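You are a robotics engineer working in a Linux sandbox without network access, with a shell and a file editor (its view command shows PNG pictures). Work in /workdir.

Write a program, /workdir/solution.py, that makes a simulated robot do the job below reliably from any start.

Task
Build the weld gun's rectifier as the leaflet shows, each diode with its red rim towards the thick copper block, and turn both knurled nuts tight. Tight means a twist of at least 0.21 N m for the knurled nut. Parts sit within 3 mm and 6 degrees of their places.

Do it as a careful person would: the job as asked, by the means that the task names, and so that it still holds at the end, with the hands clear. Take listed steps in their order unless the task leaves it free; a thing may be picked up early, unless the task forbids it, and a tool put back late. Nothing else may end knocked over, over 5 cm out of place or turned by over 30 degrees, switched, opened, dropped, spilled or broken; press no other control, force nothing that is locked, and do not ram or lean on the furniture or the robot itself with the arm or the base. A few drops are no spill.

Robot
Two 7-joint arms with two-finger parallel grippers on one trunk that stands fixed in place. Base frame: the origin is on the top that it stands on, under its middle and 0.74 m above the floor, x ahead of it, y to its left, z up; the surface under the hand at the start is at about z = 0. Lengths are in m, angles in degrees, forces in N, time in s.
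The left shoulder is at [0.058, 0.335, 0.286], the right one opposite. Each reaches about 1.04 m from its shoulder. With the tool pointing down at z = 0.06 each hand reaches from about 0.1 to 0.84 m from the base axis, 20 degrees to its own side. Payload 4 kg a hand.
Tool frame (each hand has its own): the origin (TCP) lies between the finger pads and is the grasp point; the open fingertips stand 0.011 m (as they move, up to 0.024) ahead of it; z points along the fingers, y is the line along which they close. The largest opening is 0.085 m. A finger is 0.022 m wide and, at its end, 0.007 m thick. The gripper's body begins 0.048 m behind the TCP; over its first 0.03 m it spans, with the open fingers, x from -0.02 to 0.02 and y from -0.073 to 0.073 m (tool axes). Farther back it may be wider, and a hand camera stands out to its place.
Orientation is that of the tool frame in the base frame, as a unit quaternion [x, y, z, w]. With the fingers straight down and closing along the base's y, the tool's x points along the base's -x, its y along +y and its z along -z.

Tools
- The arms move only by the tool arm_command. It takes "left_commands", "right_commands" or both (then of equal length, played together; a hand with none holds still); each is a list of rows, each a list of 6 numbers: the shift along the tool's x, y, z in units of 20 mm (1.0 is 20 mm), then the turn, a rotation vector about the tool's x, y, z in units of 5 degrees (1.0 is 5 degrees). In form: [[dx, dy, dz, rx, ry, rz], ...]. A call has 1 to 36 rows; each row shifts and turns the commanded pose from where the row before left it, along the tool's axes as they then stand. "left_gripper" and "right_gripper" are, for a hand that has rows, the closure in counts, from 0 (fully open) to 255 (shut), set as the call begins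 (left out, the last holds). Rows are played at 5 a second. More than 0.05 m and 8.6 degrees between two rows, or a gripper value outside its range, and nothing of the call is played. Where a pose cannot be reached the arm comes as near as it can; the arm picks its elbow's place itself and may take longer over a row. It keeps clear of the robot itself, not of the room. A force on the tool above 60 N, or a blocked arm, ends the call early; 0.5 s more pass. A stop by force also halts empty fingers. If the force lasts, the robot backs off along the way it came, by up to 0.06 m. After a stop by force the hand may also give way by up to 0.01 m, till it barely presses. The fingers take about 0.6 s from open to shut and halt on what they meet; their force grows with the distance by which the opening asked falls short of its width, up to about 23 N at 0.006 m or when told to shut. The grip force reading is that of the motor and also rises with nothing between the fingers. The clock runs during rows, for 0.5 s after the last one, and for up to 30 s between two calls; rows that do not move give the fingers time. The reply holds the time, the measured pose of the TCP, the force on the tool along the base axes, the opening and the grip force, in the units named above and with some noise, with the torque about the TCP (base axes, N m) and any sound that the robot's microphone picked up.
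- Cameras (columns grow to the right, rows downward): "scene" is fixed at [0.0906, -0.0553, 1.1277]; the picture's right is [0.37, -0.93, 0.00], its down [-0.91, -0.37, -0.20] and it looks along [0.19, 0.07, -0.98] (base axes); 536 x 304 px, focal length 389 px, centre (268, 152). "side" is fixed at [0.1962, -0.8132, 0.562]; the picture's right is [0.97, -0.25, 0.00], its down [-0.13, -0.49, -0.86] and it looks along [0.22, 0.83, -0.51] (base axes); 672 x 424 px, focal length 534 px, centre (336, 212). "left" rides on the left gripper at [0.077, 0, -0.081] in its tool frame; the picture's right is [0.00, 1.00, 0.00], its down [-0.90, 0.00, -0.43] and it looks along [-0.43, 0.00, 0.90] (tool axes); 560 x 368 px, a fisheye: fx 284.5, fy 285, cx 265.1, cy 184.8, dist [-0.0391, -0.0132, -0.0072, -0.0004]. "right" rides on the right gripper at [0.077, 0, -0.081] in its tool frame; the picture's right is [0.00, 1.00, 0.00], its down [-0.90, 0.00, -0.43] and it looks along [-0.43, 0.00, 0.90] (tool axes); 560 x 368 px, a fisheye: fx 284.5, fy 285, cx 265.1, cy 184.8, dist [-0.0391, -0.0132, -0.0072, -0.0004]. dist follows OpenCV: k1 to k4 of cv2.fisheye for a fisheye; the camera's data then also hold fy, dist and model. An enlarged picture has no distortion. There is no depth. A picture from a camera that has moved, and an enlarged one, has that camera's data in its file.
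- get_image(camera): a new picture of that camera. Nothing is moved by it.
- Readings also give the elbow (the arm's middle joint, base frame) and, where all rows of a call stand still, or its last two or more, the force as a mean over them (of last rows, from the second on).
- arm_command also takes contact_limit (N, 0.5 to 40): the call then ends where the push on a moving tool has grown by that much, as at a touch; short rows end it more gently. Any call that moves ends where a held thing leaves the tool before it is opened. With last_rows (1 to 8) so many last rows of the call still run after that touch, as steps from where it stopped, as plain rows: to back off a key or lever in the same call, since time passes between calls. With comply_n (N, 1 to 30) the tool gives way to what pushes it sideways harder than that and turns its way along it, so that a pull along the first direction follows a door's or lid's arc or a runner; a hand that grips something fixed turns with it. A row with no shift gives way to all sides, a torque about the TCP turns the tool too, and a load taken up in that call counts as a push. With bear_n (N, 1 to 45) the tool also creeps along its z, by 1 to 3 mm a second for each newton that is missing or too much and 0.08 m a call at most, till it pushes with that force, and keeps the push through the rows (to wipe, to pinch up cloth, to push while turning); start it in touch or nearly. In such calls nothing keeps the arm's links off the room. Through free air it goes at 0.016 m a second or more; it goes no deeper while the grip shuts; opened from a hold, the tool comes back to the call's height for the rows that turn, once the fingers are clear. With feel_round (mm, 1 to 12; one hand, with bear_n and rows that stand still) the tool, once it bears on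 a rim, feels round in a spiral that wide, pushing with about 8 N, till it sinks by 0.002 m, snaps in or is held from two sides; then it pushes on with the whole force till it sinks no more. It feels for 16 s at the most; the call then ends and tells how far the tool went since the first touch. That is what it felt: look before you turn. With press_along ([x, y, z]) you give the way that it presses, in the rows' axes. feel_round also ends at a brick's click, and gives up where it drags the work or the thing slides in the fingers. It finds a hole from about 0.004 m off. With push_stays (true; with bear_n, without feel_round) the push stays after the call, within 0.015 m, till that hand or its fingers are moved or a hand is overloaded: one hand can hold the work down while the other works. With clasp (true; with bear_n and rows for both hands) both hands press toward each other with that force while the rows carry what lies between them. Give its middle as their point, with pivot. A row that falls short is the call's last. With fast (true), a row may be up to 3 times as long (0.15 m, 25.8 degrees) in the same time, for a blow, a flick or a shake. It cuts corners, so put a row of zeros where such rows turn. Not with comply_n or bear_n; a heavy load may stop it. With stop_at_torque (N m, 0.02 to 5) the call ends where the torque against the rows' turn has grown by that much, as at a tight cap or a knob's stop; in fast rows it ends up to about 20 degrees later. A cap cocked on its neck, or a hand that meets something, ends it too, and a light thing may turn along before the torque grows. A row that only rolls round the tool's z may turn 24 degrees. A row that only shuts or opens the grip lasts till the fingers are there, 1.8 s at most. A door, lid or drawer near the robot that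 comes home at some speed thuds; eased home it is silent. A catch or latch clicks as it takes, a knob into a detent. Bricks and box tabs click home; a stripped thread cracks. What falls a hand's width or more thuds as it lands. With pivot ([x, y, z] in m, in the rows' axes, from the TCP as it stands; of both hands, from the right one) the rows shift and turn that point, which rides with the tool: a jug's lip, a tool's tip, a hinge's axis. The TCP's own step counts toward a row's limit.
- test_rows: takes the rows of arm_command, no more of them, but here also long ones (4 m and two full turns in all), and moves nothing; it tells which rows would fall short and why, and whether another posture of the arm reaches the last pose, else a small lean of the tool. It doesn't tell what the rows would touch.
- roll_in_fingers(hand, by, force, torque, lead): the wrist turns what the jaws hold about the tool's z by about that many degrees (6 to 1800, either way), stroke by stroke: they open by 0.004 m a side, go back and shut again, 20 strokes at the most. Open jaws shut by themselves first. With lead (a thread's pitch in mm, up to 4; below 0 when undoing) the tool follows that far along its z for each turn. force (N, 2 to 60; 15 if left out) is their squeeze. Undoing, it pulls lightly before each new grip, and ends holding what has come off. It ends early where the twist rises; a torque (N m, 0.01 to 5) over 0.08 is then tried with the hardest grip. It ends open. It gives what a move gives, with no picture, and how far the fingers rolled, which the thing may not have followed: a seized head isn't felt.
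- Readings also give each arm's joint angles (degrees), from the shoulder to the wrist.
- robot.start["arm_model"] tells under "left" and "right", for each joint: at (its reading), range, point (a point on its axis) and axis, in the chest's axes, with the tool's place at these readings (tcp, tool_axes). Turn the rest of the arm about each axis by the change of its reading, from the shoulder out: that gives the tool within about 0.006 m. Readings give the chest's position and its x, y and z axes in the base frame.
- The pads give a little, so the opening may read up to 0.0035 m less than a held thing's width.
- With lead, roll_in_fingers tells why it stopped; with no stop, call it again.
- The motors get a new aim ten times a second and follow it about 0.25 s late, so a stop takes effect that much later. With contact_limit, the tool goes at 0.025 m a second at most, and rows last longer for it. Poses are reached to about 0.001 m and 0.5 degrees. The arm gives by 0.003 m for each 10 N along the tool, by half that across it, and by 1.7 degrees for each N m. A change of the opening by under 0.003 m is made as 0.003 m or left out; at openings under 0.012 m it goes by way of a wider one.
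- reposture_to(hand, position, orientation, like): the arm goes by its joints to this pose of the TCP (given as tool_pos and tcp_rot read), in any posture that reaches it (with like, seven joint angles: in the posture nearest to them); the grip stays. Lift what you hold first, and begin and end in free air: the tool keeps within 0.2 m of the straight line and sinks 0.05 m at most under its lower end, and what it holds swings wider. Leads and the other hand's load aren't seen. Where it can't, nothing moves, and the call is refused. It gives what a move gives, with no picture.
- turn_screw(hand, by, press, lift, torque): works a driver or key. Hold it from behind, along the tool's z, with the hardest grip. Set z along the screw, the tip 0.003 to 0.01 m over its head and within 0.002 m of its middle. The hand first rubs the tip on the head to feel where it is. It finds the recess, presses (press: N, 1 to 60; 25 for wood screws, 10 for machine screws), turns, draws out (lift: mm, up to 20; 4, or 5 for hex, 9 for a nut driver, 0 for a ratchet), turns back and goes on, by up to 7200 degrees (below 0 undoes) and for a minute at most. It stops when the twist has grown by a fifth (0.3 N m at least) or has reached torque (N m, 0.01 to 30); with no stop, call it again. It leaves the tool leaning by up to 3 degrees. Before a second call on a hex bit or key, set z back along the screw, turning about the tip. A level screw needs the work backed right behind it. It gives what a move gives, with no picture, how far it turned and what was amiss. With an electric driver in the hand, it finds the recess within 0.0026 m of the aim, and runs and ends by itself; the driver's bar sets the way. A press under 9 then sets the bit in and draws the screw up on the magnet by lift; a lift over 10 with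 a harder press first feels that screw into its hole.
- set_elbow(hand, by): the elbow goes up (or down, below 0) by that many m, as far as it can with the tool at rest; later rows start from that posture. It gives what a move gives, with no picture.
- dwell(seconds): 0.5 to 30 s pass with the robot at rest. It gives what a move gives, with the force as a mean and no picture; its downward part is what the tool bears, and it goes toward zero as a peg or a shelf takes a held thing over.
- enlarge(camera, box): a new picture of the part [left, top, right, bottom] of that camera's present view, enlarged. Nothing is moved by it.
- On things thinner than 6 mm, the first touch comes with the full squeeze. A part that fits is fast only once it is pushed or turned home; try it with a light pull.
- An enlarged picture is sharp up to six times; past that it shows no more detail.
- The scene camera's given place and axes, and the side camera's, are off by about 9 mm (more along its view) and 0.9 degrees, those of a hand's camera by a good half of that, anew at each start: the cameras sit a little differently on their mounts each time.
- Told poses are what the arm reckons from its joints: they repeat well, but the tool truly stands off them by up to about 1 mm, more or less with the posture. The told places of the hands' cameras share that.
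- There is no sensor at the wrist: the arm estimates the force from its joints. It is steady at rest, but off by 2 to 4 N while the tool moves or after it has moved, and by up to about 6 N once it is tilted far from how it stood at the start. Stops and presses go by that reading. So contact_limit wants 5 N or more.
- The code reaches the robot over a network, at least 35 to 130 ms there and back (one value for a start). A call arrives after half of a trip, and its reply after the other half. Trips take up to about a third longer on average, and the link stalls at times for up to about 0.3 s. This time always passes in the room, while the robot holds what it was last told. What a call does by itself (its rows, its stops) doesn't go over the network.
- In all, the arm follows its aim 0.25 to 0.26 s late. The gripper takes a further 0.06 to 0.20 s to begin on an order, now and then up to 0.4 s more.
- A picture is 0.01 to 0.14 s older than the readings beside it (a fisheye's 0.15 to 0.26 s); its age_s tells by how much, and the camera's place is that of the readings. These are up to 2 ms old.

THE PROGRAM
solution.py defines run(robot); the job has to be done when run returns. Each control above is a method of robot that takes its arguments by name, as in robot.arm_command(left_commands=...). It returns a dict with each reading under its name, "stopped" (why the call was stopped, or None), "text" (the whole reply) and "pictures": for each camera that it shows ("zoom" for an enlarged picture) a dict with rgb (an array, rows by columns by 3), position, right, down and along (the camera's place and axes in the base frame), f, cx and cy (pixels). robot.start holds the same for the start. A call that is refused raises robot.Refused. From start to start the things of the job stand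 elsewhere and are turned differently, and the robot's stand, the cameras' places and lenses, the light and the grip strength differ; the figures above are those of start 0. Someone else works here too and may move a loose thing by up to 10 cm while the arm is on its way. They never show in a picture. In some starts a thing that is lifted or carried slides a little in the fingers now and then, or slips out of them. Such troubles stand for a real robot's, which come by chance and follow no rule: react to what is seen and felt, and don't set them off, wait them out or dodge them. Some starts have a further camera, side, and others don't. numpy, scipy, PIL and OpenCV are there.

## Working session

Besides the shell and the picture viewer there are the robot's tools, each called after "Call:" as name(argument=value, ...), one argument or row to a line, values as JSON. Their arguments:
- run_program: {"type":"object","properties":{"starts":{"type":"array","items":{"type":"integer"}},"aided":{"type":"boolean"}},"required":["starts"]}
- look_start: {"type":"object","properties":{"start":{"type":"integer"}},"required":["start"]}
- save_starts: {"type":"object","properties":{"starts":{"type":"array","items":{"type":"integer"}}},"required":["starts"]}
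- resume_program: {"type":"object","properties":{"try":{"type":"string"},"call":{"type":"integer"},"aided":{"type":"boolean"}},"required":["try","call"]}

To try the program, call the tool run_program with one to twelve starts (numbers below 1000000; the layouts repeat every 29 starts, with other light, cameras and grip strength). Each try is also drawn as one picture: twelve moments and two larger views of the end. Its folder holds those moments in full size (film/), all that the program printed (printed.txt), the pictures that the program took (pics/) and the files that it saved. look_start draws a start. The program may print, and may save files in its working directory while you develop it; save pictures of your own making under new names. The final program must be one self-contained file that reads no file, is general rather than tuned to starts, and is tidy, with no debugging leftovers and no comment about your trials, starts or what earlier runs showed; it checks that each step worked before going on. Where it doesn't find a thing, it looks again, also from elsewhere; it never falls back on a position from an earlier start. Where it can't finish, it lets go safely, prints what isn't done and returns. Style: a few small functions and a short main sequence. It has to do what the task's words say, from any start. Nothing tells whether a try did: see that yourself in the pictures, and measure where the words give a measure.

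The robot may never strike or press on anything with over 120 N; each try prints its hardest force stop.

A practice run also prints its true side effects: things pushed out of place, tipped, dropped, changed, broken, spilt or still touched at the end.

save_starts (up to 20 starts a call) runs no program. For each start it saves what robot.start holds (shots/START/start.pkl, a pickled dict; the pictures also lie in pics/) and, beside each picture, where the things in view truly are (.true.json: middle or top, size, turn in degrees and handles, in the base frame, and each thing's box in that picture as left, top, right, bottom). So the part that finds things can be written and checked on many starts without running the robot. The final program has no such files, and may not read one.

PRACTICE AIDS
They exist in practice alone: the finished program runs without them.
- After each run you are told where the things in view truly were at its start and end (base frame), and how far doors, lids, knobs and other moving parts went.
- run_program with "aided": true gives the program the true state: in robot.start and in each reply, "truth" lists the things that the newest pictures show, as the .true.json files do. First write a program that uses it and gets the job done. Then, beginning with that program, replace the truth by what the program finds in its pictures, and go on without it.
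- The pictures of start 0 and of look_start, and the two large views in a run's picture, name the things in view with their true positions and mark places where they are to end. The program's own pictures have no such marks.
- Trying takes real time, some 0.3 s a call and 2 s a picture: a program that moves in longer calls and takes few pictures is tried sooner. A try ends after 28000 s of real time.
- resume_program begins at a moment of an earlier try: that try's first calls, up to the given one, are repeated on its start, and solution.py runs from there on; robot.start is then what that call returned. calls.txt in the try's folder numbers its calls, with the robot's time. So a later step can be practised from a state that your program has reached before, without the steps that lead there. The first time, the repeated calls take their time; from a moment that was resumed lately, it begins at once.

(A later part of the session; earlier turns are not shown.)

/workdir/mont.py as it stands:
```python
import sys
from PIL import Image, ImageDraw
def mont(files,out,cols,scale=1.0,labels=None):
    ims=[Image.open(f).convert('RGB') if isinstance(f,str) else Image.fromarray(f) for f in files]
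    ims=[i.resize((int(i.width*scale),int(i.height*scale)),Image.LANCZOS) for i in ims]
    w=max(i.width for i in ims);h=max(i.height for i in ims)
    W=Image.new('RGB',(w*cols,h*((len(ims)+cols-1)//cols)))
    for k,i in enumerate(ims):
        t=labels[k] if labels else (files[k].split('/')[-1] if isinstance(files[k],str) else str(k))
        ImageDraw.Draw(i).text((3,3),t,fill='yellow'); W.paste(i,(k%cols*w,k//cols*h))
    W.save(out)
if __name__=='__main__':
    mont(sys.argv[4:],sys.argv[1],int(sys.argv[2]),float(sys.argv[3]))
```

Call:
run_program(
  starts=[0,3,11,102,103,106,108,109],
)

```text
start 0: the program ran to its end; ended at 3283 s after 1355 calls; force stops 0; side effects: none; picture: runs/017_start0/film.png
truly, at the start (base frame, m): tie plate middle [0.232, 0.073, 0.056], turned 62.0 degrees; insulating sleeve middle [0.235, 0.219, 0.043], turned -90.0 degrees; insulating sleeve middle [0.235, 0.171, 0.043], turned -90.0 degrees; insulating board middle [0.43, 0.25, 0.016], turned -90.0 degrees; thin copper plate middle [0.352, 0.054, 0.006], turned 99.0 degrees; welding diode middle [0.182, 0.232, 0.007], turned 1.0 degrees; thick copper block middle [0.299, -0.142, 0.008], turned 103.0 degrees; welding diode middle [0.197, -0.096, 0.007], turned 123.0 degrees; thin copper plate middle [0.31, 0.467, 0.006], turned 20.0 degrees; thrust puck middle [0.446, -0.021, 0.007], turned 75.0 degrees; disc spring middle [0.43, -0.085, 0.017], turned -90.0 degrees; steel yoke middle [0.484, -0.306, 0.006], turned -108.0 degrees; knurled nut middle [0.414, -0.233, 0.009], turned -71.0 degrees; knurled nut middle [0.214, -0.302, 0.009], turned -146.0 degrees; leaflet middle [0.63, 0.074, 0.133], turned -79.0 degrees
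truly, at the end (base frame, m): tie plate middle [0.232, 0.072, 0.056], turned 61.0 degrees; insulating sleeve middle [0.212, 0.035, 0.05], turned -100.0 degrees; insulating sleeve middle [0.252, 0.109, 0.05], turned -99.0 degrees; insulating board middle [0.233, 0.073, 0.015], turned -119.0 degrees; thin copper plate middle [0.221, 0.078, 0.023], turned 62.0 degrees; welding diode middle [0.232, 0.071, 0.058], turned 111.0 degrees; thick copper block middle [0.243, 0.065, 0.047], turned 61.0 degrees; welding diode middle [0.232, 0.072, 0.032], turned 139.0 degrees; thin copper plate middle [0.31, 0.467, 0.006], turned 20.0 degrees; thrust puck middle [0.446, -0.021, 0.007], turned 75.0 degrees; disc spring middle [0.43, -0.085, 0.017], turned -90.0 degrees; steel yoke middle [0.484, -0.306, 0.006], turned -108.0 degrees; knurled nut middle [0.414, -0.233, 0.009], turned -71.0 degrees; knurled nut middle [0.214, -0.302, 0.009], turned -146.0 degrees
Not done: thin copper plate, thrust puck, disc spring, yoke, knurled nut, knurled nut, tightening both nuts; the thin copper plate cannot be brought within reach.

start 3: the program ran to its end; ended at 2476 s after 971 calls; force stops 0; side effects: none; picture: runs/017_start3/film.png
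truly, at the start (base frame, m): tie plate middle [0.321, 0.1, 0.056], turned 39.0 degrees; insulating sleeve middle [0.235, 0.219, 0.043], turned -90.0 degrees; insulating sleeve middle [0.235, 0.171, 0.043], turned -90.0 degrees; insulating board middle [0.43, 0.25, 0.016], turned -90.0 degrees; thin copper plate middle [0.502, 0.392, 0.006], turned -127.0 degrees; welding diode middle [0.12, 0.198, 0.007], turned -89.0 degrees; thick copper block middle [0.126, -0.022, 0.008], turned 162.0 degrees; welding diode middle [0.451, -0.321, 0.007], turned -123.0 degrees; thin copper plate middle [0.212, 0.379, 0.006], turned 145.0 degrees; thrust puck middle [0.215, -0.145, 0.007], turned 135.0 degrees; disc spring middle [0.43, -0.085, 0.017], turned -90.0 degrees; steel yoke middle [0.132, -0.226, 0.006], turned 69.0 degrees; knurled nut middle [0.345, -0.188, 0.009], turned -79.0 degrees; knurled nut middle [0.299, -0.105, 0.009], turned -137.0 degrees; leaflet middle [0.582, -0.035, 0.133], turned -87.0 degrees
truly, at the end (base frame, m): tie plate middle [0.322, 0.101, 0.056], turned 38.0 degrees; insulating sleeve middle [0.289, 0.075, 0.05], turned -96.0 degrees; insulating sleeve middle [0.355, 0.127, 0.05], turned -108.0 degrees; insulating board middle [0.322, 0.1, 0.015], turned -142.0 degrees; thin copper plate middle [0.315, 0.111, 0.023], turned 38.0 degrees; welding diode middle [0.322, 0.1, 0.058], turned 2.0 degrees; thick copper block middle [0.33, 0.091, 0.047], turned 38.0 degrees; welding diode middle [0.323, 0.102, 0.032], turned -55.0 degrees; thin copper plate middle [0.315, 0.111, 0.071], turned 38.0 degrees; thrust puck middle [0.323, 0.101, 0.08], turned -157.0 degrees; disc spring middle [0.323, 0.101, 0.085], turned -67.0 degrees; steel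 yoke middle [0.321, 0.101, 0.094], turned 37.0 degrees; knurled nut middle [0.355, 0.127, 0.108], turned -78.0 degrees; knurled nut middle [0.289, 0.075, 0.108], turned -151.0 degrees

start 11: the program ran to its end; ended at 2053 s after 1359 calls; force stops 0; side effects: none; picture: runs/017_start11/film.png
truly, at the start (base frame, m): tie plate middle [0.351, 0.056, 0.056], turned 168.0 degrees; insulating sleeve middle [0.235, 0.169, 0.043], turned -90.0 degrees; insulating sleeve middle [0.235, 0.121, 0.043], turned -90.0 degrees; insulating board middle [0.43, 0.2, 0.016], turned -90.0 degrees; thin copper plate middle [0.254, -0.132, 0.006], turned -117.0 degrees; welding diode middle [0.207, 0.05, 0.007], turned 93.0 degrees; thick copper block middle [0.404, -0.25, 0.008], turned 88.0 degrees; welding diode middle [0.172, 0.135, 0.007], turned -74.0 degrees; thin copper plate middle [0.341, 0.233, 0.006], turned -88.0 degrees; thrust puck middle [0.121, -0.158, 0.007], turned 106.0 degrees; disc spring middle [0.43, -0.135, 0.017], turned -90.0 degrees; steel yoke middle [0.402, -0.074, 0.006], turned -1.0 degrees; knurled nut middle [0.481, -0.265, 0.009], turned -4.0 degrees; knurled nut middle [0.228, -0.355, 0.009], turned -105.0 degrees; leaflet middle [0.599, 0.09, 0.133], turned -90.0 degrees
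truly, at the end (base frame, m): tie plate middle [0.351, 0.056, 0.056], turned 168.0 degrees; insulating sleeve middle [0.309, 0.065, 0.05], turned -100.0 degrees; insulating sleeve middle [0.392, 0.048, 0.05], turned -116.0 degrees; insulating board middle [0.35, 0.056, 0.015], turned 169.0 degrees; thin copper plate middle [0.254, -0.132, 0.006], turned -117.0 degrees; welding diode middle [0.354, 0.055, 0.024], turned 18.0 degrees; thick copper block middle [0.404, -0.25, 0.008], turned 88.0 degrees; welding diode middle [0.172, 0.135, 0.007], turned -74.0 degrees; thin copper plate middle [0.341, 0.233, 0.006], turned -88.0 degrees; thrust puck middle [0.121, -0.158, 0.007], turned 106.0 degrees; disc spring middle [0.43, -0.135, 0.017], turned -90.0 degrees; steel yoke middle [0.402, -0.074, 0.006], turned -1.0 degrees; knurled nut middle [0.481, -0.265, 0.009], turned -4.0 degrees; knurled nut middle [0.228, -0.355, 0.009], turned -105.0 degrees
Not done: diode, thick copper block, turned diode, thin copper plate, thrust puck, disc spring, yoke, knurled nut, knurled nut, tightening both nuts; the diode cannot be brought within reach.

start 102: the program ran to its end; ended at 1943 s after 619 calls; force stops 0; side effects: none; picture: runs/017_start102/film.png
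truly, at the start (base frame, m): tie plate middle [0.319, -0.053, 0.056], turned -14.0 degrees; insulating sleeve middle [0.235, 0.169, 0.043], turned -90.0 degrees; insulating sleeve middle [0.235, 0.121, 0.043], turned -90.0 degrees; insulating board middle [0.43, 0.2, 0.016], turned -90.0 degrees; thin copper plate middle [0.32, 0.063, 0.006], turned 4.0 degrees; welding diode middle [0.199, -0.022, 0.007], turned 106.0 degrees; thick copper block middle [0.345, -0.442, 0.008], turned 85.0 degrees; welding diode middle [0.493, -0.273, 0.007], turned 37.0 degrees; thin copper plate middle [0.285, 0.364, 0.006], turned -151.0 degrees; thrust puck middle [0.105, -0.008, 0.007], turned -93.0 degrees; disc spring middle [0.43, -0.135, 0.017], turned -90.0 degrees; steel yoke middle [0.041, -0.123, 0.006], turned -151.0 degrees; knurled nut middle [0.259, -0.14, 0.009], turned -11.0 degrees; knurled nut middle [0.364, -0.149, 0.009], turned -109.0 degrees; leaflet middle [0.631, 0.037, 0.133], turned -95.0 degrees
truly, at the end (base frame, m): tie plate middle [0.34, -0.07, 0.056], turned -14.0 degrees; insulating sleeve middle [0.299, -0.06, 0.05], turned -124.0 degrees; insulating sleeve middle [0.381, -0.08, 0.05], turned -124.0 degrees; insulating board middle [0.341, -0.071, 0.015], turned 166.0 degrees; thin copper plate middle [0.365, 0.015, 0.006], turned 119.0 degrees; welding diode middle [0.199, -0.022, 0.007], turned 106.0 degrees; thick copper block middle [0.345, -0.442, 0.008], turned 85.0 degrees; welding diode middle [0.493, -0.273, 0.007], turned 37.0 degrees; thin copper plate middle [0.285, 0.364, 0.006], turned -151.0 degrees; thrust puck middle [0.105, -0.008, 0.007], turned -93.0 degrees; disc spring middle [0.43, -0.135, 0.017], turned -90.0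 degrees; steel yoke middle [0.041, -0.123, 0.006], turned -151.0 degrees; knurled nut middle [0.259, -0.14, 0.009], turned -11.0 degrees; knurled nut middle [0.364, -0.149, 0.009], turned -109.0 degrees; leaflet middle [0.631, 0.037, 0.133], turned -95.0 degrees
Not done: thin copper plate, diode, thick copper block, turned diode, thin copper plate, thrust puck, disc spring, yoke, knurled nut, knurled nut, tightening both nuts; the tie plate is not where it was.

start 103: the program ran to its end; ended at 8660 s after 3166 calls; force stops 0; side effects: none; picture: runs/017_start103/film.png
truly, at the start (base frame, m): tie plate middle [0.056, 0.152, 0.056], turned -159.0 degrees; insulating sleeve middle [0.235, 0.219, 0.043], turned -90.0 degrees; insulating sleeve middle [0.235, 0.171, 0.043], turned -90.0 degrees; insulating board middle [0.43, 0.25, 0.016], turned -90.0 degrees; thin copper plate middle [0.283, -0.089, 0.006], turned 132.0 degrees; welding diode middle [0.203, 0.37, 0.007], turned -102.0 degrees; thick copper block middle [0.321, -0.226, 0.008], turned -175.0 degrees; welding diode middle [0.437, 0.111, 0.007], turned -94.0 degrees; thin copper plate middle [0.381, 0.374, 0.006], turned 113.0 degrees; thrust puck middle [0.447, -0.272, 0.007], turned 127.0 degrees; disc spring middle [0.43, -0.085, 0.017], turned -90.0 degrees; steel yoke middle [0.334, 0.079, 0.006], turned -40.0 degrees; knurled nut middle [0.422, -0.144, 0.009], turned -121.0 degrees; knurled nut middle [0.111, -0.175, 0.009], turned -173.0 degrees; leaflet middle [0.629, -0.053, 0.133], turned -81.0 degrees
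truly, at the end (base frame, m): tie plate middle [0.057, 0.15, 0.056], turned -156.0 degrees; insulating sleeve middle [0.019, 0.133, 0.05], turned -54.0 degrees; insulating sleeve middle [0.095, 0.167, 0.05], turned -78.0 degrees; insulating board middle [0.056, 0.15, 0.015], turned -156.0 degrees; thin copper plate middle [0.052, 0.161, 0.023], turned 24.0 degrees; welding diode middle [0.203, 0.37, 0.007], turned -102.0 degrees; thick copper block middle [0.321, -0.226, 0.008], turned -175.0 degrees; welding diode middle [0.056, 0.149, 0.032], turned -82.0 degrees; thin copper plate middle [0.381, 0.374, 0.006], turned 113.0 degrees; thrust puck middle [0.447, -0.272, 0.007], turned 127.0 degrees; disc spring middle [0.43, -0.085, 0.017], turned -90.0 degrees; steel yoke middle [0.334, 0.079, 0.006], turned -40.0 degrees; knurled nut middle [0.422, -0.144, 0.009], turned -121.0 degrees; knurled nut middle [0.111, -0.175, 0.009], turned -173.0 degrees
Not done: thick copper block, turned diode, thin copper plate, thrust puck, disc spring, yoke, knurled nut, knurled nut, tightening both nuts; the thick copper block was not found.

start 106: the program ran to its end; ended at 1959 s after 872 calls; force stops 0; side effects: none; picture: runs/017_start106/film.png
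truly, at the start (base frame, m): tie plate middle [0.317, -0.013, 0.056], turned 165.0 degrees; insulating sleeve middle [0.235, 0.169, 0.043], turned -90.0 degrees; insulating sleeve middle [0.235, 0.121, 0.043], turned -90.0 degrees; insulating board middle [0.43, 0.2, 0.016], turned -90.0 degrees; thin copper plate middle [0.332, 0.188, 0.006], turned -172.0 degrees; welding diode middle [0.245, 0.313, 0.007], turned -131.0 degrees; thick copper block middle [0.315, -0.167, 0.008], turned -27.0 degrees; welding diode middle [0.106, -0.015, 0.007], turned 114.0 degrees; thin copper plate middle [0.414, 0.375, 0.006], turned -157.0 degrees; thrust puck middle [0.058, -0.233, 0.007], turned -11.0 degrees; disc spring middle [0.43, -0.135, 0.017], turned -90.0 degrees; steel yoke middle [0.306, -0.368, 0.006], turned 153.0 degrees; knurled nut middle [0.462, -0.246, 0.009], turned 76.0 degrees; knurled nut middle [0.171, 0.053, 0.009], turned 65.0 degrees; leaflet middle [0.607, 0.056, 0.133], turned -86.0 degrees
truly, at the end (base frame, m): tie plate middle [0.318, -0.014, 0.056], turned 165.0 degrees; insulating sleeve middle [0.278, -0.003, 0.05], turned -100.0 degrees; insulating sleeve middle [0.359, -0.024, 0.05], turned -89.0 degrees; insulating board middle [0.318, -0.014, 0.015], turned 165.0 degrees; thin copper plate middle [0.316, -0.026, 0.023], turned 165.0 degrees; welding diode middle [0.319, -0.014, 0.032], turned -137.0 degrees; thick copper block middle [0.321, -0.002, 0.047], turned 165.0 degrees; welding diode middle [0.319, -0.014, 0.058], turned -99.0 degrees; thin copper plate middle [0.414, 0.375, 0.006], turned -157.0 degrees; thrust puck middle [0.058, -0.233, 0.007], turned -11.0 degrees; disc spring middle [0.43, -0.135, 0.017], turned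 -90.0 degrees; steel yoke middle [0.306, -0.368, 0.006], turned 153.0 degrees; knurled nut middle [0.462, -0.246, 0.009], turned 76.0 degrees; knurled nut middle [0.171, 0.053, 0.009], turned 65.0 degrees
Not done: thin copper plate, thrust puck, disc spring, yoke, knurled nut, knurled nut, tightening both nuts; the tie plate is not where it was.

start 108: the program ran to its end; ended at 1447 s after 781 calls; force stops 0; side effects: none; picture: runs/017_start108/film.png
truly, at the start (base frame, m): tie plate middle [0.115, 0.09, 0.056], turned 101.0 degrees; insulating sleeve middle [0.235, 0.219, 0.043], turned -90.0 degrees; insulating sleeve middle [0.235, 0.171, 0.043], turned -90.0 degrees; insulating board middle [0.43, 0.25, 0.016], turned -90.0 degrees; thin copper plate middle [0.337, 0.235, 0.006], turned -71.0 degrees; welding diode middle [0.257, 0.098, 0.007], turned -78.0 degrees; thick copper block middle [0.317, -0.015, 0.008], turned -76.0 degrees; welding diode middle [0.249, -0.152, 0.007], turned -54.0 degrees; thin copper plate middle [0.295, 0.376, 0.006], turned 166.0 degrees; thrust puck middle [0.287, -0.294, 0.007], turned -62.0 degrees; disc spring middle [0.43, -0.085, 0.017], turned -90.0 degrees; steel yoke middle [0.435, -0.252, 0.006], turned 2.0 degrees; knurled nut middle [0.146, -0.242, 0.009], turned -141.0 degrees; knurled nut middle [0.462, -0.189, 0.009], turned 109.0 degrees; leaflet middle [0.62, 0.074, 0.133], turned -79.0 degrees
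truly, at the end (base frame, m): tie plate middle [0.115, 0.089, 0.056], turned 101.0 degrees; insulating sleeve middle [0.123, 0.048, 0.05], turned -29.0 degrees; insulating sleeve middle [0.107, 0.13, 0.05], turned -75.0 degrees; insulating board middle [0.115, 0.089, 0.015], turned -79.0 degrees; thin copper plate middle [0.337, 0.235, 0.006], turned -71.0 degrees; welding diode middle [0.117, 0.095, 0.024], turned -169.0 degrees; thick copper block middle [0.317, -0.015, 0.008], turned -76.0 degrees; welding diode middle [0.249, -0.152, 0.007], turned -54.0 degrees; thin copper plate middle [0.295, 0.376, 0.006], turned 166.0 degrees; thrust puck middle [0.287, -0.294, 0.007], turned -62.0 degrees; disc spring middle [0.43, -0.085, 0.017], turned -90.0 degrees; steel yoke middle [0.435, -0.252, 0.006], turned 2.0 degrees; knurled nut middle [0.146, -0.242, 0.009], turned -141.0 degrees; knurled nut middle [0.462, -0.189, 0.009], turned 109.0 degrees
Not done: diode, thick copper block, turned diode, thin copper plate, thrust puck, disc spring, yoke, knurled nut, knurled nut, tightening both nuts; the diode cannot be brought within reach.

start 109: the program ran to its end; ended at 1584 s after 723 calls; force stops 0; side effects: none; picture: runs/017_start109/film.png
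truly, at the start (base frame, m): tie plate middle [0.538, -0.225, 0.056], turned -60.0 degrees; insulating sleeve middle [0.431, -0.115, 0.043], turned 0.0 degrees; insulating sleeve middle [0.479, -0.115, 0.043], turned 0.0 degrees; insulating board middle [0.4, 0.08, 0.016], turned 0.0 degrees; thin copper plate middle [0.152, 0.053, 0.006], turned 37.0 degrees; welding diode middle [0.285, -0.027, 0.007], turned 75.0 degrees; thick copper block middle [0.657, -0.014, 0.008], turned 5.0 degrees; welding diode middle [0.917, 0.053, 0.007], turned -105.0 degrees; thin copper plate middle [0.407, -0.213, 0.006], turned 110.0 degrees; thrust puck middle [0.752, -0.229, 0.007], turned 115.0 degrees; disc spring middle [0.733, 0.08, 0.017], turned 3.0 degrees; steel yoke middle [0.849, -0.291, 0.006], turned -95.0 degrees; knurled nut middle [0.847, 0.035, 0.009], turned 72.0 degrees; knurled nut middle [0.676, -0.182, 0.009], turned 10.0 degrees; leaflet middle [0.543, 0.25, 0.133], turned 8.0 degrees
truly, at the end (base frame, m): tie plate middle [0.538, -0.224, 0.056], turned -60.0 degrees; insulating sleeve middle [0.559, -0.261, 0.05], turned -28.0 degrees; insulating sleeve middle [0.517, -0.188, 0.05], turned -14.0 degrees; insulating board middle [0.538, -0.225, 0.015], turned -60.0 degrees; thin copper plate middle [0.152, 0.053, 0.006], turned 37.0 degrees; welding diode middle [0.539, -0.222, 0.024], turned -15.0 degrees; thick copper block middle [0.657, -0.014, 0.008], turned 5.0 degrees; welding diode middle [0.4, 0.0, 0.007], turned -45.0 degrees; thin copper plate middle [0.407, -0.213, 0.006], turned 110.0 degrees; thrust puck middle [0.752, -0.229, 0.007], turned 115.0 degrees; disc spring middle [0.733, 0.08, 0.017], turned 3.0 degrees; steel yoke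 middle [0.849, -0.291, 0.006], turned -95.0 degrees; knurled nut middle [0.847, 0.035, 0.009], turned 72.0 degrees; knurled nut middle [0.676, -0.182, 0.009], turned 10.0 degrees
Not done: diode, thick copper block, turned diode, thin copper plate, thrust puck, disc spring, yoke, knurled nut, knurled nut, tightening both nuts; the diode cannot be brought within reach.
```

```bash
cd /workdir; cat tr.py; grep -v '^[0-9]*  *go ' runs/017_start3/log.txt | awk 'NR>70' | cut -c1-190 | grep -v ' see ' | head -120
```

```text
import sys,glob,re
# usage: tr.py RUN [n context] : first occurrence of each trouble
run=sys.argv[1]; ctx=int(sys.argv[2]) if len(sys.argv)>2 else 0
for d in sorted(glob.glob(f'runs/{run}*')):
    L=open(d+'/log.txt').read().split('\n'); seen={}
    print('==',d[5:],[l for l in L if ' real ' in l][-1:])
    for i,l in enumerate(L):
        if re.search('TROUBLE|NOT IN PLACE|ASIDE|SLIDE|Error|LOST',l):
            k=re.sub(r'[\d.-]+','',l)
            seen.setdefault(k,[]).append(i)
    for k,v in seen.items():
        for l in L[max(0,v[0]-ctx):v[0]]: print('     ',re.sub(r' d \[[^]]*\]','',l)[:130])
        print(' x%d L%d'%(len(v),v[0]+1),L[v[0]][:150])
206  grip r sleeve 13.700 (235.0 218.6 75.1 y74.7 t0.5) [ 0.8 -0.9  1.5] 
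229  low r (289.3 72.6 13.0 y68.4 t0.2) [ 0.8 -0.7  1.5] 
229  seat sleeve True 0.884 (288.9 72.1 13.4 y68.4 t0.4) [ 0.8 -0.7  1.5] 
233 PICK sleeve right (234.4 171.1 74.7 y75.0 t0.0) lean 0 0.008 
249  grip r sleeve 13.300 (235.4 170.3 75.2 y75.0 t0.2) [ 0.3 -1.5  1.4] 
274  low r (353.8 125.0 12.9 y53.7 t0.3) [0.  0.6 1.1] 
274  seat sleeve True 0.638 (353.8 124.8 13.1 y53.7 t0.2) [0.  0.6 1.1] 
279 PICK insulating board right (429.5 249.2 33.3 y89.7 t0.0) lean 0 0.011 
296  grip r insulating board 51.800 (430.5 250.2 33.2 y90.2 t0.3) [ 0.9 -1.9  0.8] 
321  low r (321.4 98.5 14.2 y38.8 t0.2) [ 0.2 -1.7  1.1] 
321  seat insulating board True 1.926 (321.5 98.3 14.4 y38.5 t0.4) [ 0.2 -1.7  1.1] 
348  INSPECT thin copper plate [216. 380.  10.] 0.454 (218.6 387.9 15.0 y-34.9 t10.0) #81
348 PICK thin copper plate right (213.6 374.3 26.7 y-24.4 t47.7) lean 133 0.010 
374 TROUBLE the thin copper plate is not where it was 
408  INSPECT thin copper plate [216. 384.  10.] 0.465 (218.5 387.8 14.8 y-34.9 t9.6) #83
414 PICK thin copper plate left (213.6 374.2 26.4 y-24.8 t47.7) lean 133 0.008 
422 TROUBLE the thin copper plate is not where it was 
442  INSPECT thin copper plate [220. 384.  10.] 0.440 (218.5 388.2 15.4 y-34.9 t12.3) #86
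463  INSPECT thin copper plate [352.  72.  10.] 0.316 (501.8 93.9 102.5 y-42.8 t88.3) #87
483  INSPECT thin copper plate [ 512. -272.   10.] 0.222 (535.2 -215.7 72.4 y-112.2 t80.3) #88
503  INSPECT thin copper plate [120. 200.  10.] 0.182 (240.2 345.0 147.3 y66.2 t80.5) #89
531  INSPECT thin copper plate [ 544. -296.   10.] 0.317 (541.4 -226.0 98.7 y-89.1 t65.1) #90
551  INSPECT thin copper plate [ 212. -144.   10.] 0.120 (136.7 -49.2 58.8 y-18.8 t69.7) #91
584  INSPECT thin copper plate [ 568. -348.   10.] 0.199 (513.2 -237.5 55.3 y-131.9 t71.0) #92
611  INSPECT thin copper plate [ 616. -428.   10.] 0.003 (605.5 -437.4 28.8 y-40.0 t26.3) #93
652  INSPECT thin copper plate [204. 344.  10.] 0.407 (218.8 388.0 13.1 y-34.7 t5.8) #94
657  INSPECT thin copper plate [944. 264.  10.] 0 None #95
657  INSPECT thin copper plate [944. 228.  10.] 0 None #96
666  INSPECT thin copper plate [936. 148.  10.] 0 None #97
666  INSPECT thin copper plate [948. -96.  10.] 0 None #98
688  INSPECT thin copper plate [344. 108.  10.] 0.237 (507.2 155.4 56.8 y-136.9 t72.4) #99
716  INSPECT thin copper plate [296. -96.  10.] 0.204 (320.3 98.6 15.6 y38.5 t1.4) #100
716  INSPECT thin copper plate [848. -20.  10.] 0 None #101
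745 PICK thin copper plate left (501.6 390.2 17.6 y52.9 t0.0) lean 0 0.010 
768  grip l thin copper plate 72.000 (502.0 390.5 18.1 y52.9 t0.4) [-1.9 -1.3  2.3] 
795  low l (321.6 100.0 17.3 y38.4 t0.2) [-1.4 -2.1 -1.7] 
795  seat thin copper plate True 1.157 (321.6 99.9 17.7 y38.4 t0.1) [-1.4 -2.1 -1.7] 
799 PICK diode right (451.6 -323.2 22.9 y0.0 t0.0) lean 0 0.012 
824  grip r diode 47.500 (451.0 -322.3 22.7 y-0.0 t0.4) [-0.2 -1.2 -0.2] 
855  low r (322.2 99.2 23.8 y68.8 t0.2) [ 0.  -3.2  8.9] 
855  seat diode True -0.595 (322.1 99.2 23.9 y68.8 t0.1) [ 0.  -3.2  8.9] 
860 PICK thick copper block left (125.5 -23.5 17.6 y-18.1 t0.0) lean 0 0.005 
886  grip l thick copper block 72.000 (125.5 -21.8 17.4 y-18.3 t0.3) [-0.6 -1.5  2. ] 
908  seat thick copper block True 49.652 (322.7 100.0 88.2 y-141.5 t0.2) [-0.9 -1.1 -3.2] 
920  low l (322.3 99.6 39.5 y-141.6 t0.3) [-1.  -1.7 -2.8] 
920  seat thick copper block True 0.900 (322.1 99.5 39.4 y-141.4 t0.4) [-1.  -1.7 -2.8] 
924 PICK diode left (122.6 191.8 24.3 y-60.0 t47.0) lean -47 0.012 
947  grip l diode 47.500 (123.6 189.9 24.4 y-60.4 t47.0) [ 0.4 -0.3  0.4] 
949 ASIDE 65 (320.0 -40.0 0.0 y60.0 t0.0) (320.0 -39.8 24.8 y59.7 t68.7) 
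965  low l (333.1 -18.3 26.3 y-120.7 t64.6) [-1.7 -2.   5.7] 
969 PICK turned diode left (320.0 -40.0 27.3 y-60.0 t0.0) lean 0 0.012 
988  grip l turned diode 44.300 (326.6 -45.9 27.1 y-60.1 t0.5) [-1.  -1.5  1.8] 
1012  seat turned diode True 1.048 (322.4 99.2 51.5 y23.5 t2.6) [-1.1 -1.2  2.6] 
1035  INSPECT thin copper plate [220. 384.  10.] 0.415 (218.5 388.1 15.4 y-34.9 t9.9) #150
1061  INSPECT thin copper plate [ 512. -276.   10.] 0.364 (555.1 -151.9 126.2 y92.4 t83.6) #151
1085  INSPECT thin copper plate [248. 344.  10.] 0.378 (219.2 389.6 13.7 y-35.4 t3.0) #152
1110  INSPECT thin copper plate [ 544. -292.   10.] 0.268 (535.0 -196.8 75.3 y-71.0 t68.4) #153
1131  INSPECT thin copper plate [ 612. -364.   10.] 0.082 (517.7 -236.2 50.6 y-65.0 t65.3) #154
1173  INSPECT thin copper plate [544. 260.  10.] 0.243 (532.8 172.6 64.1 y20.8 t67.7) #155
1198  INSPECT thin copper plate [ 708. -188.   10.] 0.327 (602.5 -177.2 61.6 y-92.1 t69.1) #156
1223  INSPECT thin copper plate [252.  36.  10.] 0.230 (320.7 98.1 65.2 y38.3 t2.0) #157
1253  INSPECT thin copper plate [204. 348.  10.] 0.182 (225.9 393.2 29.5 y-34.4 t49.0) #158
1258  INSPECT thin copper plate [952. -44.  10.] 0 None #159
1267  INSPECT thin copper plate [936. 180.  10.] 0 None #160
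1298  INSPECT thin copper plate [ 612. -428.   10.] 0.002 (649.6 -436.4 2.6 y167.3 t0.8) #161
1326  INSPECT thin copper plate [ 700. -576.   10.] 0.051 (701.1 -659.3 20.8 y25.2 t8.5) #162
1335  INSPECT thin copper plate [852. -12.  10.] 0 None #163
1351 TROUBLE the thin copper plate was not found 
1373  INSPECT thin copper plate [220. 384.  10.] 0.434 (218.9 388.0 15.5 y-35.0 t12.5) #164
1392  INSPECT thin copper plate [ 512. -272.   10.] 0.197 (554.9 -229.9 60.7 y93.8 t85.3) #165
1413  INSPECT thin copper plate [248. 344.  10.] 0.308 (218.9 388.1 17.1 y-35.0 t0.1) #166
1437  INSPECT thin copper plate [ 616. -364.   10.] 0.210 (633.4 -224.2 17.4 y-179.6 t24.0) #167
1461  INSPECT thin copper plate [ 676. -432.   10.] 0.006 (714.3 -440.8 2.9 y166.9 t0.2) #168
1502  INSPECT thin copper plate [544. 260.  10.] 0.176 (537.2 169.7 60.1 y170.7 t72.8) #169
1543  INSPECT thin copper plate [360. 160.  10.] 0.189 (507.7 147.7 91.2 y1.2 t78.1) #170
1543  INSPECT thin copper plate [944. 240.  10.] 0 None #171
1575  INSPECT thin copper plate [200. 356.  10.] 0.408 (218.3 387.8 13.7 y-34.9 t8.4) #172
1575  INSPECT thin copper plate [936. 176.  10.] 0 None #173
1575  INSPECT thin copper plate [944. -84.  10.] 0 None #174
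1598  INSPECT thin copper plate [260.  32.  10.] 0.235 (321.6 98.1 64.6 y38.2 t2.3) #175
1598  INSPECT thin copper plate [ 820. -132.   10.] 0 None #176
1641  INSPECT thin copper plate [ 532. -312.   10.] 0.193 (538.5 -211.2 85.7 y149.8 t87.0) #177
1653 TROUBLE the thin copper plate was not found 
1678  INSPECT thin copper plate [220. 384.  10.] 0.725 (218.6 388.1 0.4 y145.0 t0.2) #180
1686 PICK thin copper plate right (212.3 377.8 19.3 y145.0 t10.0) lean 10 0.011 
1717  grip r thin copper plate 72.000 (213.0 378.3 18.9 y145.1 t10.0) [ 0.3 -1.5  1.1] 
1743  low r (321.6 99.2 64.8 y38.5 t0.2) [ 0.5 -1.6 -1.7] 
1743  seat thin copper plate True 0.190 (321.4 99.0 64.7 y38.4 t0.2) [ 0.5 -1.6 -1.7] 
1748 PICK thrust puck left (212.7 -145.7 24.0 y-75.0 t0.0) lean 0 0.010 
1776  grip l thrust puck 40.000 (214.5 -146.3 24.3 y-75.0 t0.1) [-0.8 -1.1  0.5] 
1798  seat thrust puck True -0.044 (321.7 99.7 72.5 y-6.5 t1.3) [-1.2 -0.8  1.4] 
1803 PICK disc spring right (428.2 -86.1 33.5 y30.0 t0.0) lean 0 0.012 
1825  grip r disc spring 43.900 (430.2 -86.5 33.6 y30.0 t0.2) [ 0.1 -0.8  2. ] 
1844  low r (322.8 99.5 82.2 y53.7 t0.2) [ 0.5 -1.8  0.7] 
1844  seat disc spring True -0.058 (322.5 99.5 81.9 y53.7 t0.7) [ 0.5 -1.8  0.7] 
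1848 PICK yoke left (131.3 -227.3 25.6 y69.0 t0.0) lean 0 0.006 
1878  grip l yoke 28.100 (130.9 -225.6 26.4 y68.9 t0.3) [-1.9 -2.   2. ] 
1901  low l (321.2 99.1 88.1 y38.1 t0.2) [-0.7 -1.7 -0.3] 
1901  seat yoke True 0.247 (321.1 99.5 88.2 y38.2 t0.2) [-0.7 -1.7 -0.3] 
1905 PICK knurled nut right (296.7 -106.1 27.6 y45.0 t0.0) lean 0 0.012 
1929  grip r knurled nut 28.100 (298.6 -106.4 27.9 y45.0 t0.1) [ 1.4 -0.8  0.7] 
1945  seat knurled nut True 2.480 (288.4 72.7 108.8 y53.5 t0.4) [ 0.9 -2.7  1.6] 
1951  seat knurled nut True 2.123 (288.5 72.5 108.4 y54.0 t0.3) [ 0.8 -1.9  2. ] 
1958  seat knurled nut False 2.991 (289.9 73.8 109.3 y53.5 t4.0) [ 1.1 -1.   5.3] 
1966  seat knurled nut True -0.289 (287.9 72.0 106.0 y53.6 t0.5) [ 1.3 -2.4 -0.1] 
2013 ROLL None 600.000 (287.6 72.9 131.3 y-6.3 t5.6) [ 67.9  28.9  11.1 104.6  -8.8  41.6 -58.3] 
2061 ROLL None 600.000 (287.4 72.6 129.0 y-65.8 t6.0) [  76.3   29.8   23.1  105.6  -18.    41.9 -109.6] 
2108 ROLL None 600.000 (287.5 72.7 127.1 y-126.2 t5.9) [  86.5   32.6   38.1  105.9  -29.    44.9 -159.9] 
2157 ROLL the twist at the wrist rose to the torque asked for 342.000 (287.2 72.4 125.4 y-20.7 t5.9) [ 67.1  29.3   9.1 105.3  -6.5  40.1 -75.2] 
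2161 PICK knurled nut right (342.6 -188.6 27.6 y30.0 t0.0) lean 0 0.012 
2175  grip r knurled nut 27.700 (344.5 -188.8 28.1 y30.0 t0.2) [ 0.9 -1.1  1.2] 
2198  low r (353.2 124.7 106.0 y53.5 t0.4) [-2.9 -6.   8.8] 
2198  seat knurled nut True -0.364 (353.1 124.7 105.9 y53.5 t0.4) [-2.9 -6.   8.8] 
2244 ROLL None 600.000 (354.5 126.1 133.2 y-6.3 t0.5) [ 56.   40.7  -1.2  80.4   0.2  59.  -63.3] 
2291 ROLL None 600.000 (354.0 126.4 131.2 y-66.3 t0.9) [  65.8   40.8   15.9   81.7  -13.    58.8 -113.2] 
2337 ROLL None 600.000 (354.2 126.9 129.0 y-127.1 t0.7) [  75.3   43.1   32.5   82.5  -25.1   60.9 -164.9] 
2386 ROLL the twist at the wrist rose to the torque asked for 383.000 (353.6 126.4 128.1 y25.7 t0.9) [ 53.1  40.8  -6.6  81.8   4.8  56.9 -35.2] 
2402  grip r knurled nut 27.700 (287.4 73.0 126.6 y55.2 t0.1) [-0.2 -0.7  1.2] 
2414 ROLL the twist at the wrist rose to the torque asked for 11.000 (286.8 72.7 125.9 y40.9 t0.3) [ 53.3  33.  -10.5  98.2   7.1  49.5 -26. ] 
2430  grip r knurled nut 27.400 (353.7 125.8 126.8 y55.8 t0.3) [-0.7  1.   0.8] 
```

View /workdir/runs/017_start3/film.png

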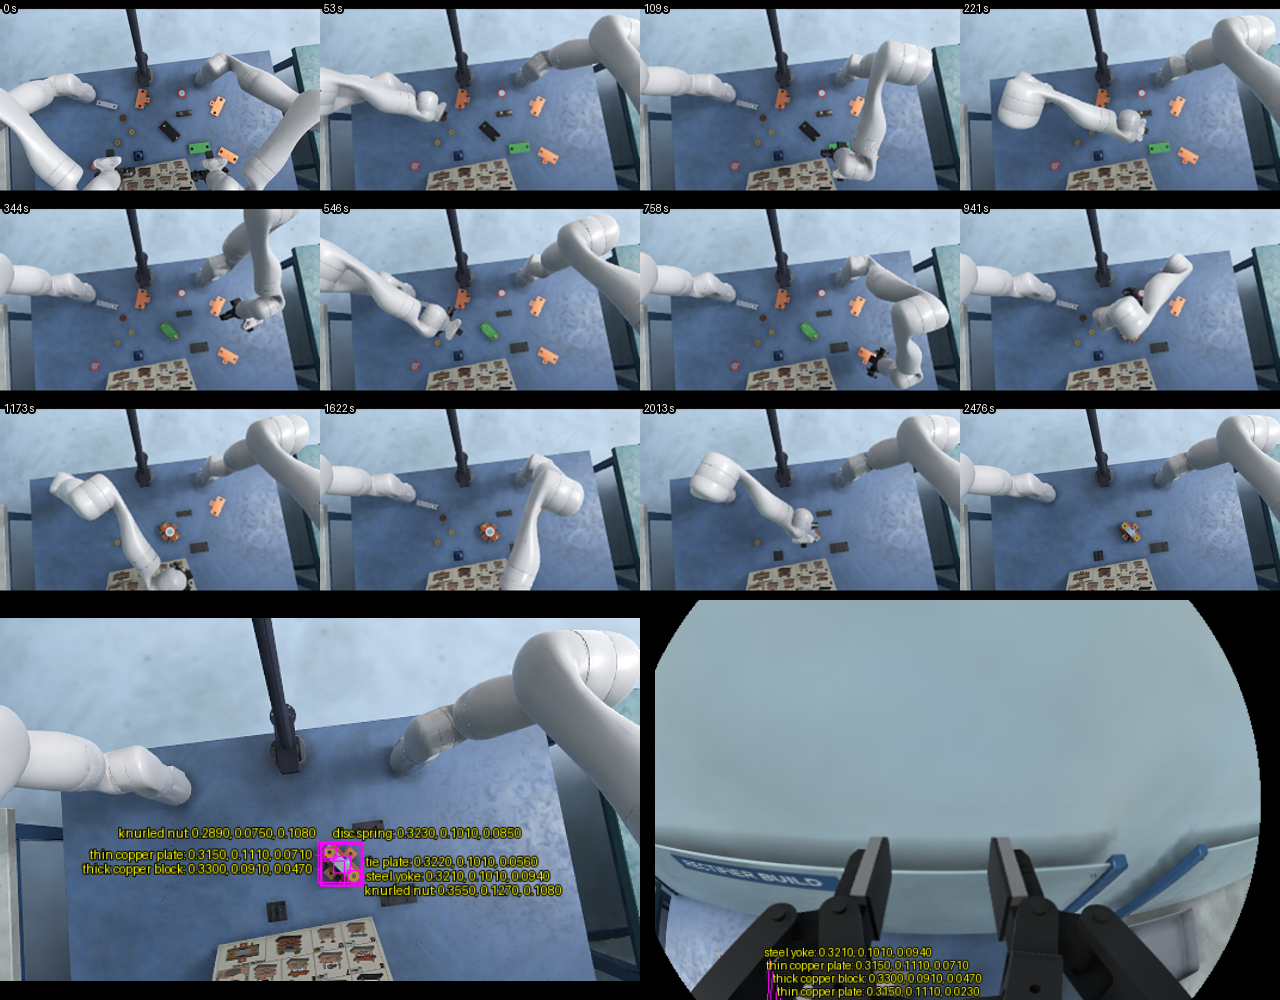

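```bash
cd /workdir && grep -n 'thin copper' runs/017_start3/log.txt | head -12 | cut -c1-170; for s in 0 11 102 103 106 108 109; do echo $s; grep -m6 'see . thin copper' runs/017_start$s/log.txt | sed 's/.*score//' | tr '\n' ' '; echo; done; python3 tr.py 017
```

```text
11:34   see r thin copper plate (494.6 406.1 -6.3 y-127.3 t0.6) d [-3.7 -0.5 -6.3 | 0.3 0.5 -1.3] score 0.00 #3
71:115   see l thin copper plate (492.3 398.2 -0.1 y-127.3 t0.0) d [1.1 2.2 -0.1 | 0.0 -0.0 -1.3] score 0.00 #29
72:115   see l thin copper plate (218.6 389.0 -0.0 y144.9 t0.0) d [0.0 0.5 -0.0 | -0.0 0.0 0.9] score 0.00 #30
84:122   see l thin copper plate (518.2 400.2 -0.0 y56.0 t0.0) d [-9.9 1.4 -0.0 | 0.0 0.0 -7.0] score 0.00 #41
88:130   see r thin copper plate (492.0 396.7 -0.1 y-127.0 t0.0) d [1.6 4.1 -0.1 | -0.0 -0.0 -1.0] score 0.00 #43
93:141   see r thin copper plate (218.8 386.4 -0.1 y145.2 t0.0) d [-0.9 -2.2 -0.1 | 0.0 -0.0 1.2] score 0.00 #45
96:151   see r thin copper plate (491.6 397.2 -0.1 y-127.0 t0.0) d [1.2 2.0 -0.1 | 0.0 -0.0 -1.0] score 0.00 #46
99:162   see l thin copper plate (218.4 388.5 -0.1 y145.1 t0.0) d [1.7 0.8 -0.1 | 0.0 0.0 1.1] score 0.00 #47
100:162   see l thin copper plate (492.3 397.1 -0.2 y-127.3 t0.0) d [-0.1 0.3 -0.2 | 0.0 -0.0 -1.3] score 0.00 #48
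103:172   see l thin copper plate (218.6 388.5 -0.1 y145.0 t0.0) d [-0.9 2.2 -0.1 | 0.0 0.0 1.0] score 0.00 #49
104:172   see l thin copper plate (492.0 397.5 -0.1 y-127.1 t0.0) d [0.5 0.7 -0.1 | 0.0 -0.0 -1.1] score 0.77 #50
160:348  INSPECT thin copper plate [216. 380.  10.] 0.454 (218.6 387.9 15.0 y-34.9 t10.0) #81
0
 0.00 #4  0.54 #5  0.72 #33  0.00 #34  0.37 #44  0.00 #46 
11
 0.00 #4  0.68 #5  0.00 #28  0.00 #41  0.86 #42  0.70 #53 
102
 0.00 #3  0.00 #4  0.00 #37  0.70 #38  0.06 #39  0.00 #59 
103
 0.00 #8  0.00 #9  0.55 #10  0.00 #24  0.84 #39  0.00 #40 
106
 0.00 #3  0.00 #4  0.76 #29  0.00 #30  0.00 #47  0.07 #50 
108
 0.00 #6  0.00 #7  0.00 #8  0.00 #35  0.00 #36  0.00 #47 
109
 0.00 #4  0.84 #28  0.00 #29  0.00 #44  0.83 #45  0.00 #76 
== 017_start0 ['3283 real 4564 cpu 330 ']
 x3 L187 473 SLIDE thin copper plate left (516.4 95.0 66.2 y150.5 t66.4) (481.6 126.1 89.7 y161.7 t51.0) (47, 0, 4.0) (15, 195) 
 x9 L190 486 TROUBLE the thin copper plate is not where it was 
 x1 L314 964 ASIDE 65 (400.0 40.0 0.0 y-60.0 t0.0) (400.9 39.2 23.5 y-59.9 t68.4) 
 x1 L321 991 TROUBLE the turned diode is not where it was 
 x1 L387 1228 SLIDE thin copper plate right (526.9 128.9 92.9 y47.9 t60.5) (492.2 148.9 95.9 y47.9 t60.5) (-47, 0, 4.0) (0, 180) 
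 x3 L512 1795 TROUBLE the thin copper plate was not found 
 x16 L824 3217 TROUBLE the thin copper plate cannot be brought within reach 
== 017_start102 ['1943 real 3041 cpu 660 ']
 x1 L151 256 TROUBLE the sleeve is not in the fingers 
 x1 L278 786 TROUBLE the thin copper plate is not where it was 
 x1 L363 1186 TROUBLE the thin copper plate was not found 
 x1 L377 1247 TROUBLE the right hand did not get there: stopped in row 5 (right hand): the held thing left the tool; the commanded pose is now the measured one
 x1 L395 1326 ASIDE 65 (360.0 40.0 0.0 y135.0 t0.0) (364.3 18.7 46.4 y-44.3 t68.0) 
 x1 L400 1365 TROUBLE the right hand has no free way 
 x23 L402 1368 TROUBLE the tie plate is not where it was 
== 017_start103 ['8660 real 10179 cpu 765 ']
 x1 L164 298 TROUBLE the sleeve does not go down to its place 
 x1 L165 300 ASIDE 0 (400.0 0.0 0.0 y45.0 t0.0) (401.3 -0.1 65.5 y45.2 t1.4) 
 x2 L255 591 TROUBLE the right hand did not get there: stopped in row 4 (right hand): the held thing left the tool; the commanded pose is now the measured one 
 x1 L264 638 SLIDE insulating board right (387.0 247.6 27.1 y118.2 t19.3) (326.4 212.6 30.1 y70.6 t19.3) (0, 0, 2) (30, 210) 
 x1 L269 663 TROUBLE the insulating board is not where it was 
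 x1 L331 922 TROUBLE the thin copper plate does not sit in its place 
 x6 L363 1045 TROUBLE the thick copper block is not where it was 
 x2 L459 1519 SLIDE thick copper block left (521.0 -40.5 66.2 y137.3 t66.9) (487.1 -11.6 89.6 y153.9 t58.0) (47, 0, 6.0) (30, 210) 
 x20 L539 1898 TROUBLE the thick copper block was not found 
 x2 L948 3795 SLIDE thick copper block right (523.7 27.7 58.0 y61.0 t56.6) (490.5 43.1 67.7 y59.9 t40.0) (0, 0, 6.0) (30, 210) 
== 017_start106 ['1959 real 3412 cpu 808 ']
 x5 L165 342 TROUBLE the thin copper plate is not where it was 
 x2 L371 1288 TROUBLE the thin copper plate was not found 
 x1 L431 1526 TROUBLE the diode is not where it was 
 x1 L507 1742 TROUBLE the thick copper block does not go down to its place 
 x2 L508 1743 ASIDE 0 (440.0 0.0 0.0 y-90.0 t0.0) (451.0 0.3 20.9 y90.3 t0.3) 
 x1 L540 1864 TROUBLE the right hand did not get there: None 
 x29 L570 1959 TROUBLE the tie plate is not where it was 
== 017_start108 ['1447 real 2428 cpu 237 ']
 x1 L119 206 TROUBLE the right hand did not get there: stopped in row 6 (right hand): the held thing left the tool; the commanded pose is now the measured one 
 x3 L131 248 TROUBLE the sleeve is not where it was 
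 x3 L150 325 ASIDE 65 (400.0 0.0 0.0 y75.0 t0.0) (413.6 48.0 47.9 y75.3 t26.0) 
 x1 L217 580 TROUBLE the insulating board did not come up 
 x1 L253 738 TROUBLE the thin copper plate is not where it was 
 x2 L333 911 TROUBLE the diode does not go down to its place 
 x1 L473 1226 TROUBLE the diode does not sit in its place 
 x23 L481 1254 TROUBLE the diode cannot be brought within reach 
== 017_start109 ['1584 real 2346 cpu 258 ']
 x1 L144 289 TROUBLE the thin copper plate is not where it was 
 x1 L273 699 TROUBLE the diode does not go down to its place 
 x2 L274 701 ASIDE 0 (400.0 0.0 0.0 y45.0 t0.0) (402.1 0.8 23.4 y45.1 t0.4) 
 x1 L308 788 TROUBLE the diode does not sit in its place 
 x23 L438 1413 TROUBLE the diode cannot be brought within reach 
== 017_start11 ['2053 real 3564 cpu 150 ']
 x1 L176 346 TROUBLE the thin copper plate is not where it was 
 x8 L283 661 TROUBLE the diode does not go down to its place 
 x9 L284 663 ASIDE 0 (280.0 -40.0 0.0 y45.0 t0.0) (280.4 -40.0 23.7 y45.0 t0.5) 
 x1 L374 857 TROUBLE the tie plate is not where it was 
 x1 L901 1972 TROUBLE the diode does not sit in its place 
 x2 L913 2028 TROUBLE the diode cannot be brought within reach 
== 017_start3 ['2476 real 4298 cpu 166 ']
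 x2 L165 374 TROUBLE the thin copper plate is not where it was 
 x1 L315 949 ASIDE 65 (320.0 -40.0 0.0 y60.0 t0.0) (320.0 -39.8 24.8 y59.7 t68.7) 
 x2 L406 1351 TROUBLE the thin copper plate was not found 
```

```bash
cd /workdir && python3 mont.py tmp/m.png 3 1 runs/017_start3/see029.jpg runs/017_start3/see030.jpg runs/017_start3/see050.jpg runs/017_start108/see035.jpg runs/017_start102/see037.jpg runs/017_start0/see034.jpg; ls runs/017_start3 | head -30; ls runs/017_start3/pics | wc -l; du -sh runs; df -h . | tail -1; cat rl.py
```

```text
calls.txt
film
film.png
insp081.pkl
insp083.pkl
insp086.pkl
insp087.pkl
insp088.pkl
insp089.pkl
insp090.pkl
insp091.pkl
insp092.pkl
insp093.pkl
insp094.pkl
insp095.pkl
insp096.pkl
insp097.pkl
insp098.pkl
insp099.pkl
insp100.pkl
insp101.pkl
insp150.pkl
insp151.pkl
insp152.pkl
insp153.pkl
insp154.pkl
insp155.pkl
insp156.pkl
insp157.pkl
insp158.pkl
758
7.9G	runs
/dev/vda        252G  9.5G   72G  12% /
exec(open('/workdir/off.py').read())
from mont import mont
import json
from PIL import Image
def load(f,mount=np.eye(4)):
    d=json.load(open(f[:-4]+'.json')); d['rgb']=np.array(Image.open(f).convert('RGB')); return Picture(d,mount),d
import re
def mounts(run):
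    L=[l for l in open(run+'/log.txt')]; out={}; side=None
    for l in L:
        m=re.search(r'see (\w)',l)
        if m: side=m.group(1)
        if ' mount ' in l: out[side]=twist(np.array(l.split('[')[1].split(']')[0].split(),float)*[MM,MM,MM,1,1,1])
    return out
def seen(run,n):
    l=[l for l in open(run+'/log.txt') if l.rstrip().endswith('#%d'%n)][0]
    side=re.search(r'see (\w)',l).group(1); v=re.search(r'\((\S+) (\S+) (\S+) y(\S+)',l).groups(); v=list(map(float,v))
    p,d=load(sorted(glob.glob(run+'/pics/*zoom.png'))[n-1],mounts(run)[side])
    f=[f for f in sorted(glob.glob(run+'/pics/*_%s.png'%{'l':'left','r':'right'}[side])) if not f.split('/')[-1].startswith('000')][0]
    p.bench=bench_tone(load(f)[0])
    return p,d,flat(v[0]*MM,v[1]*MM,v[3],v[2]*MM)
```

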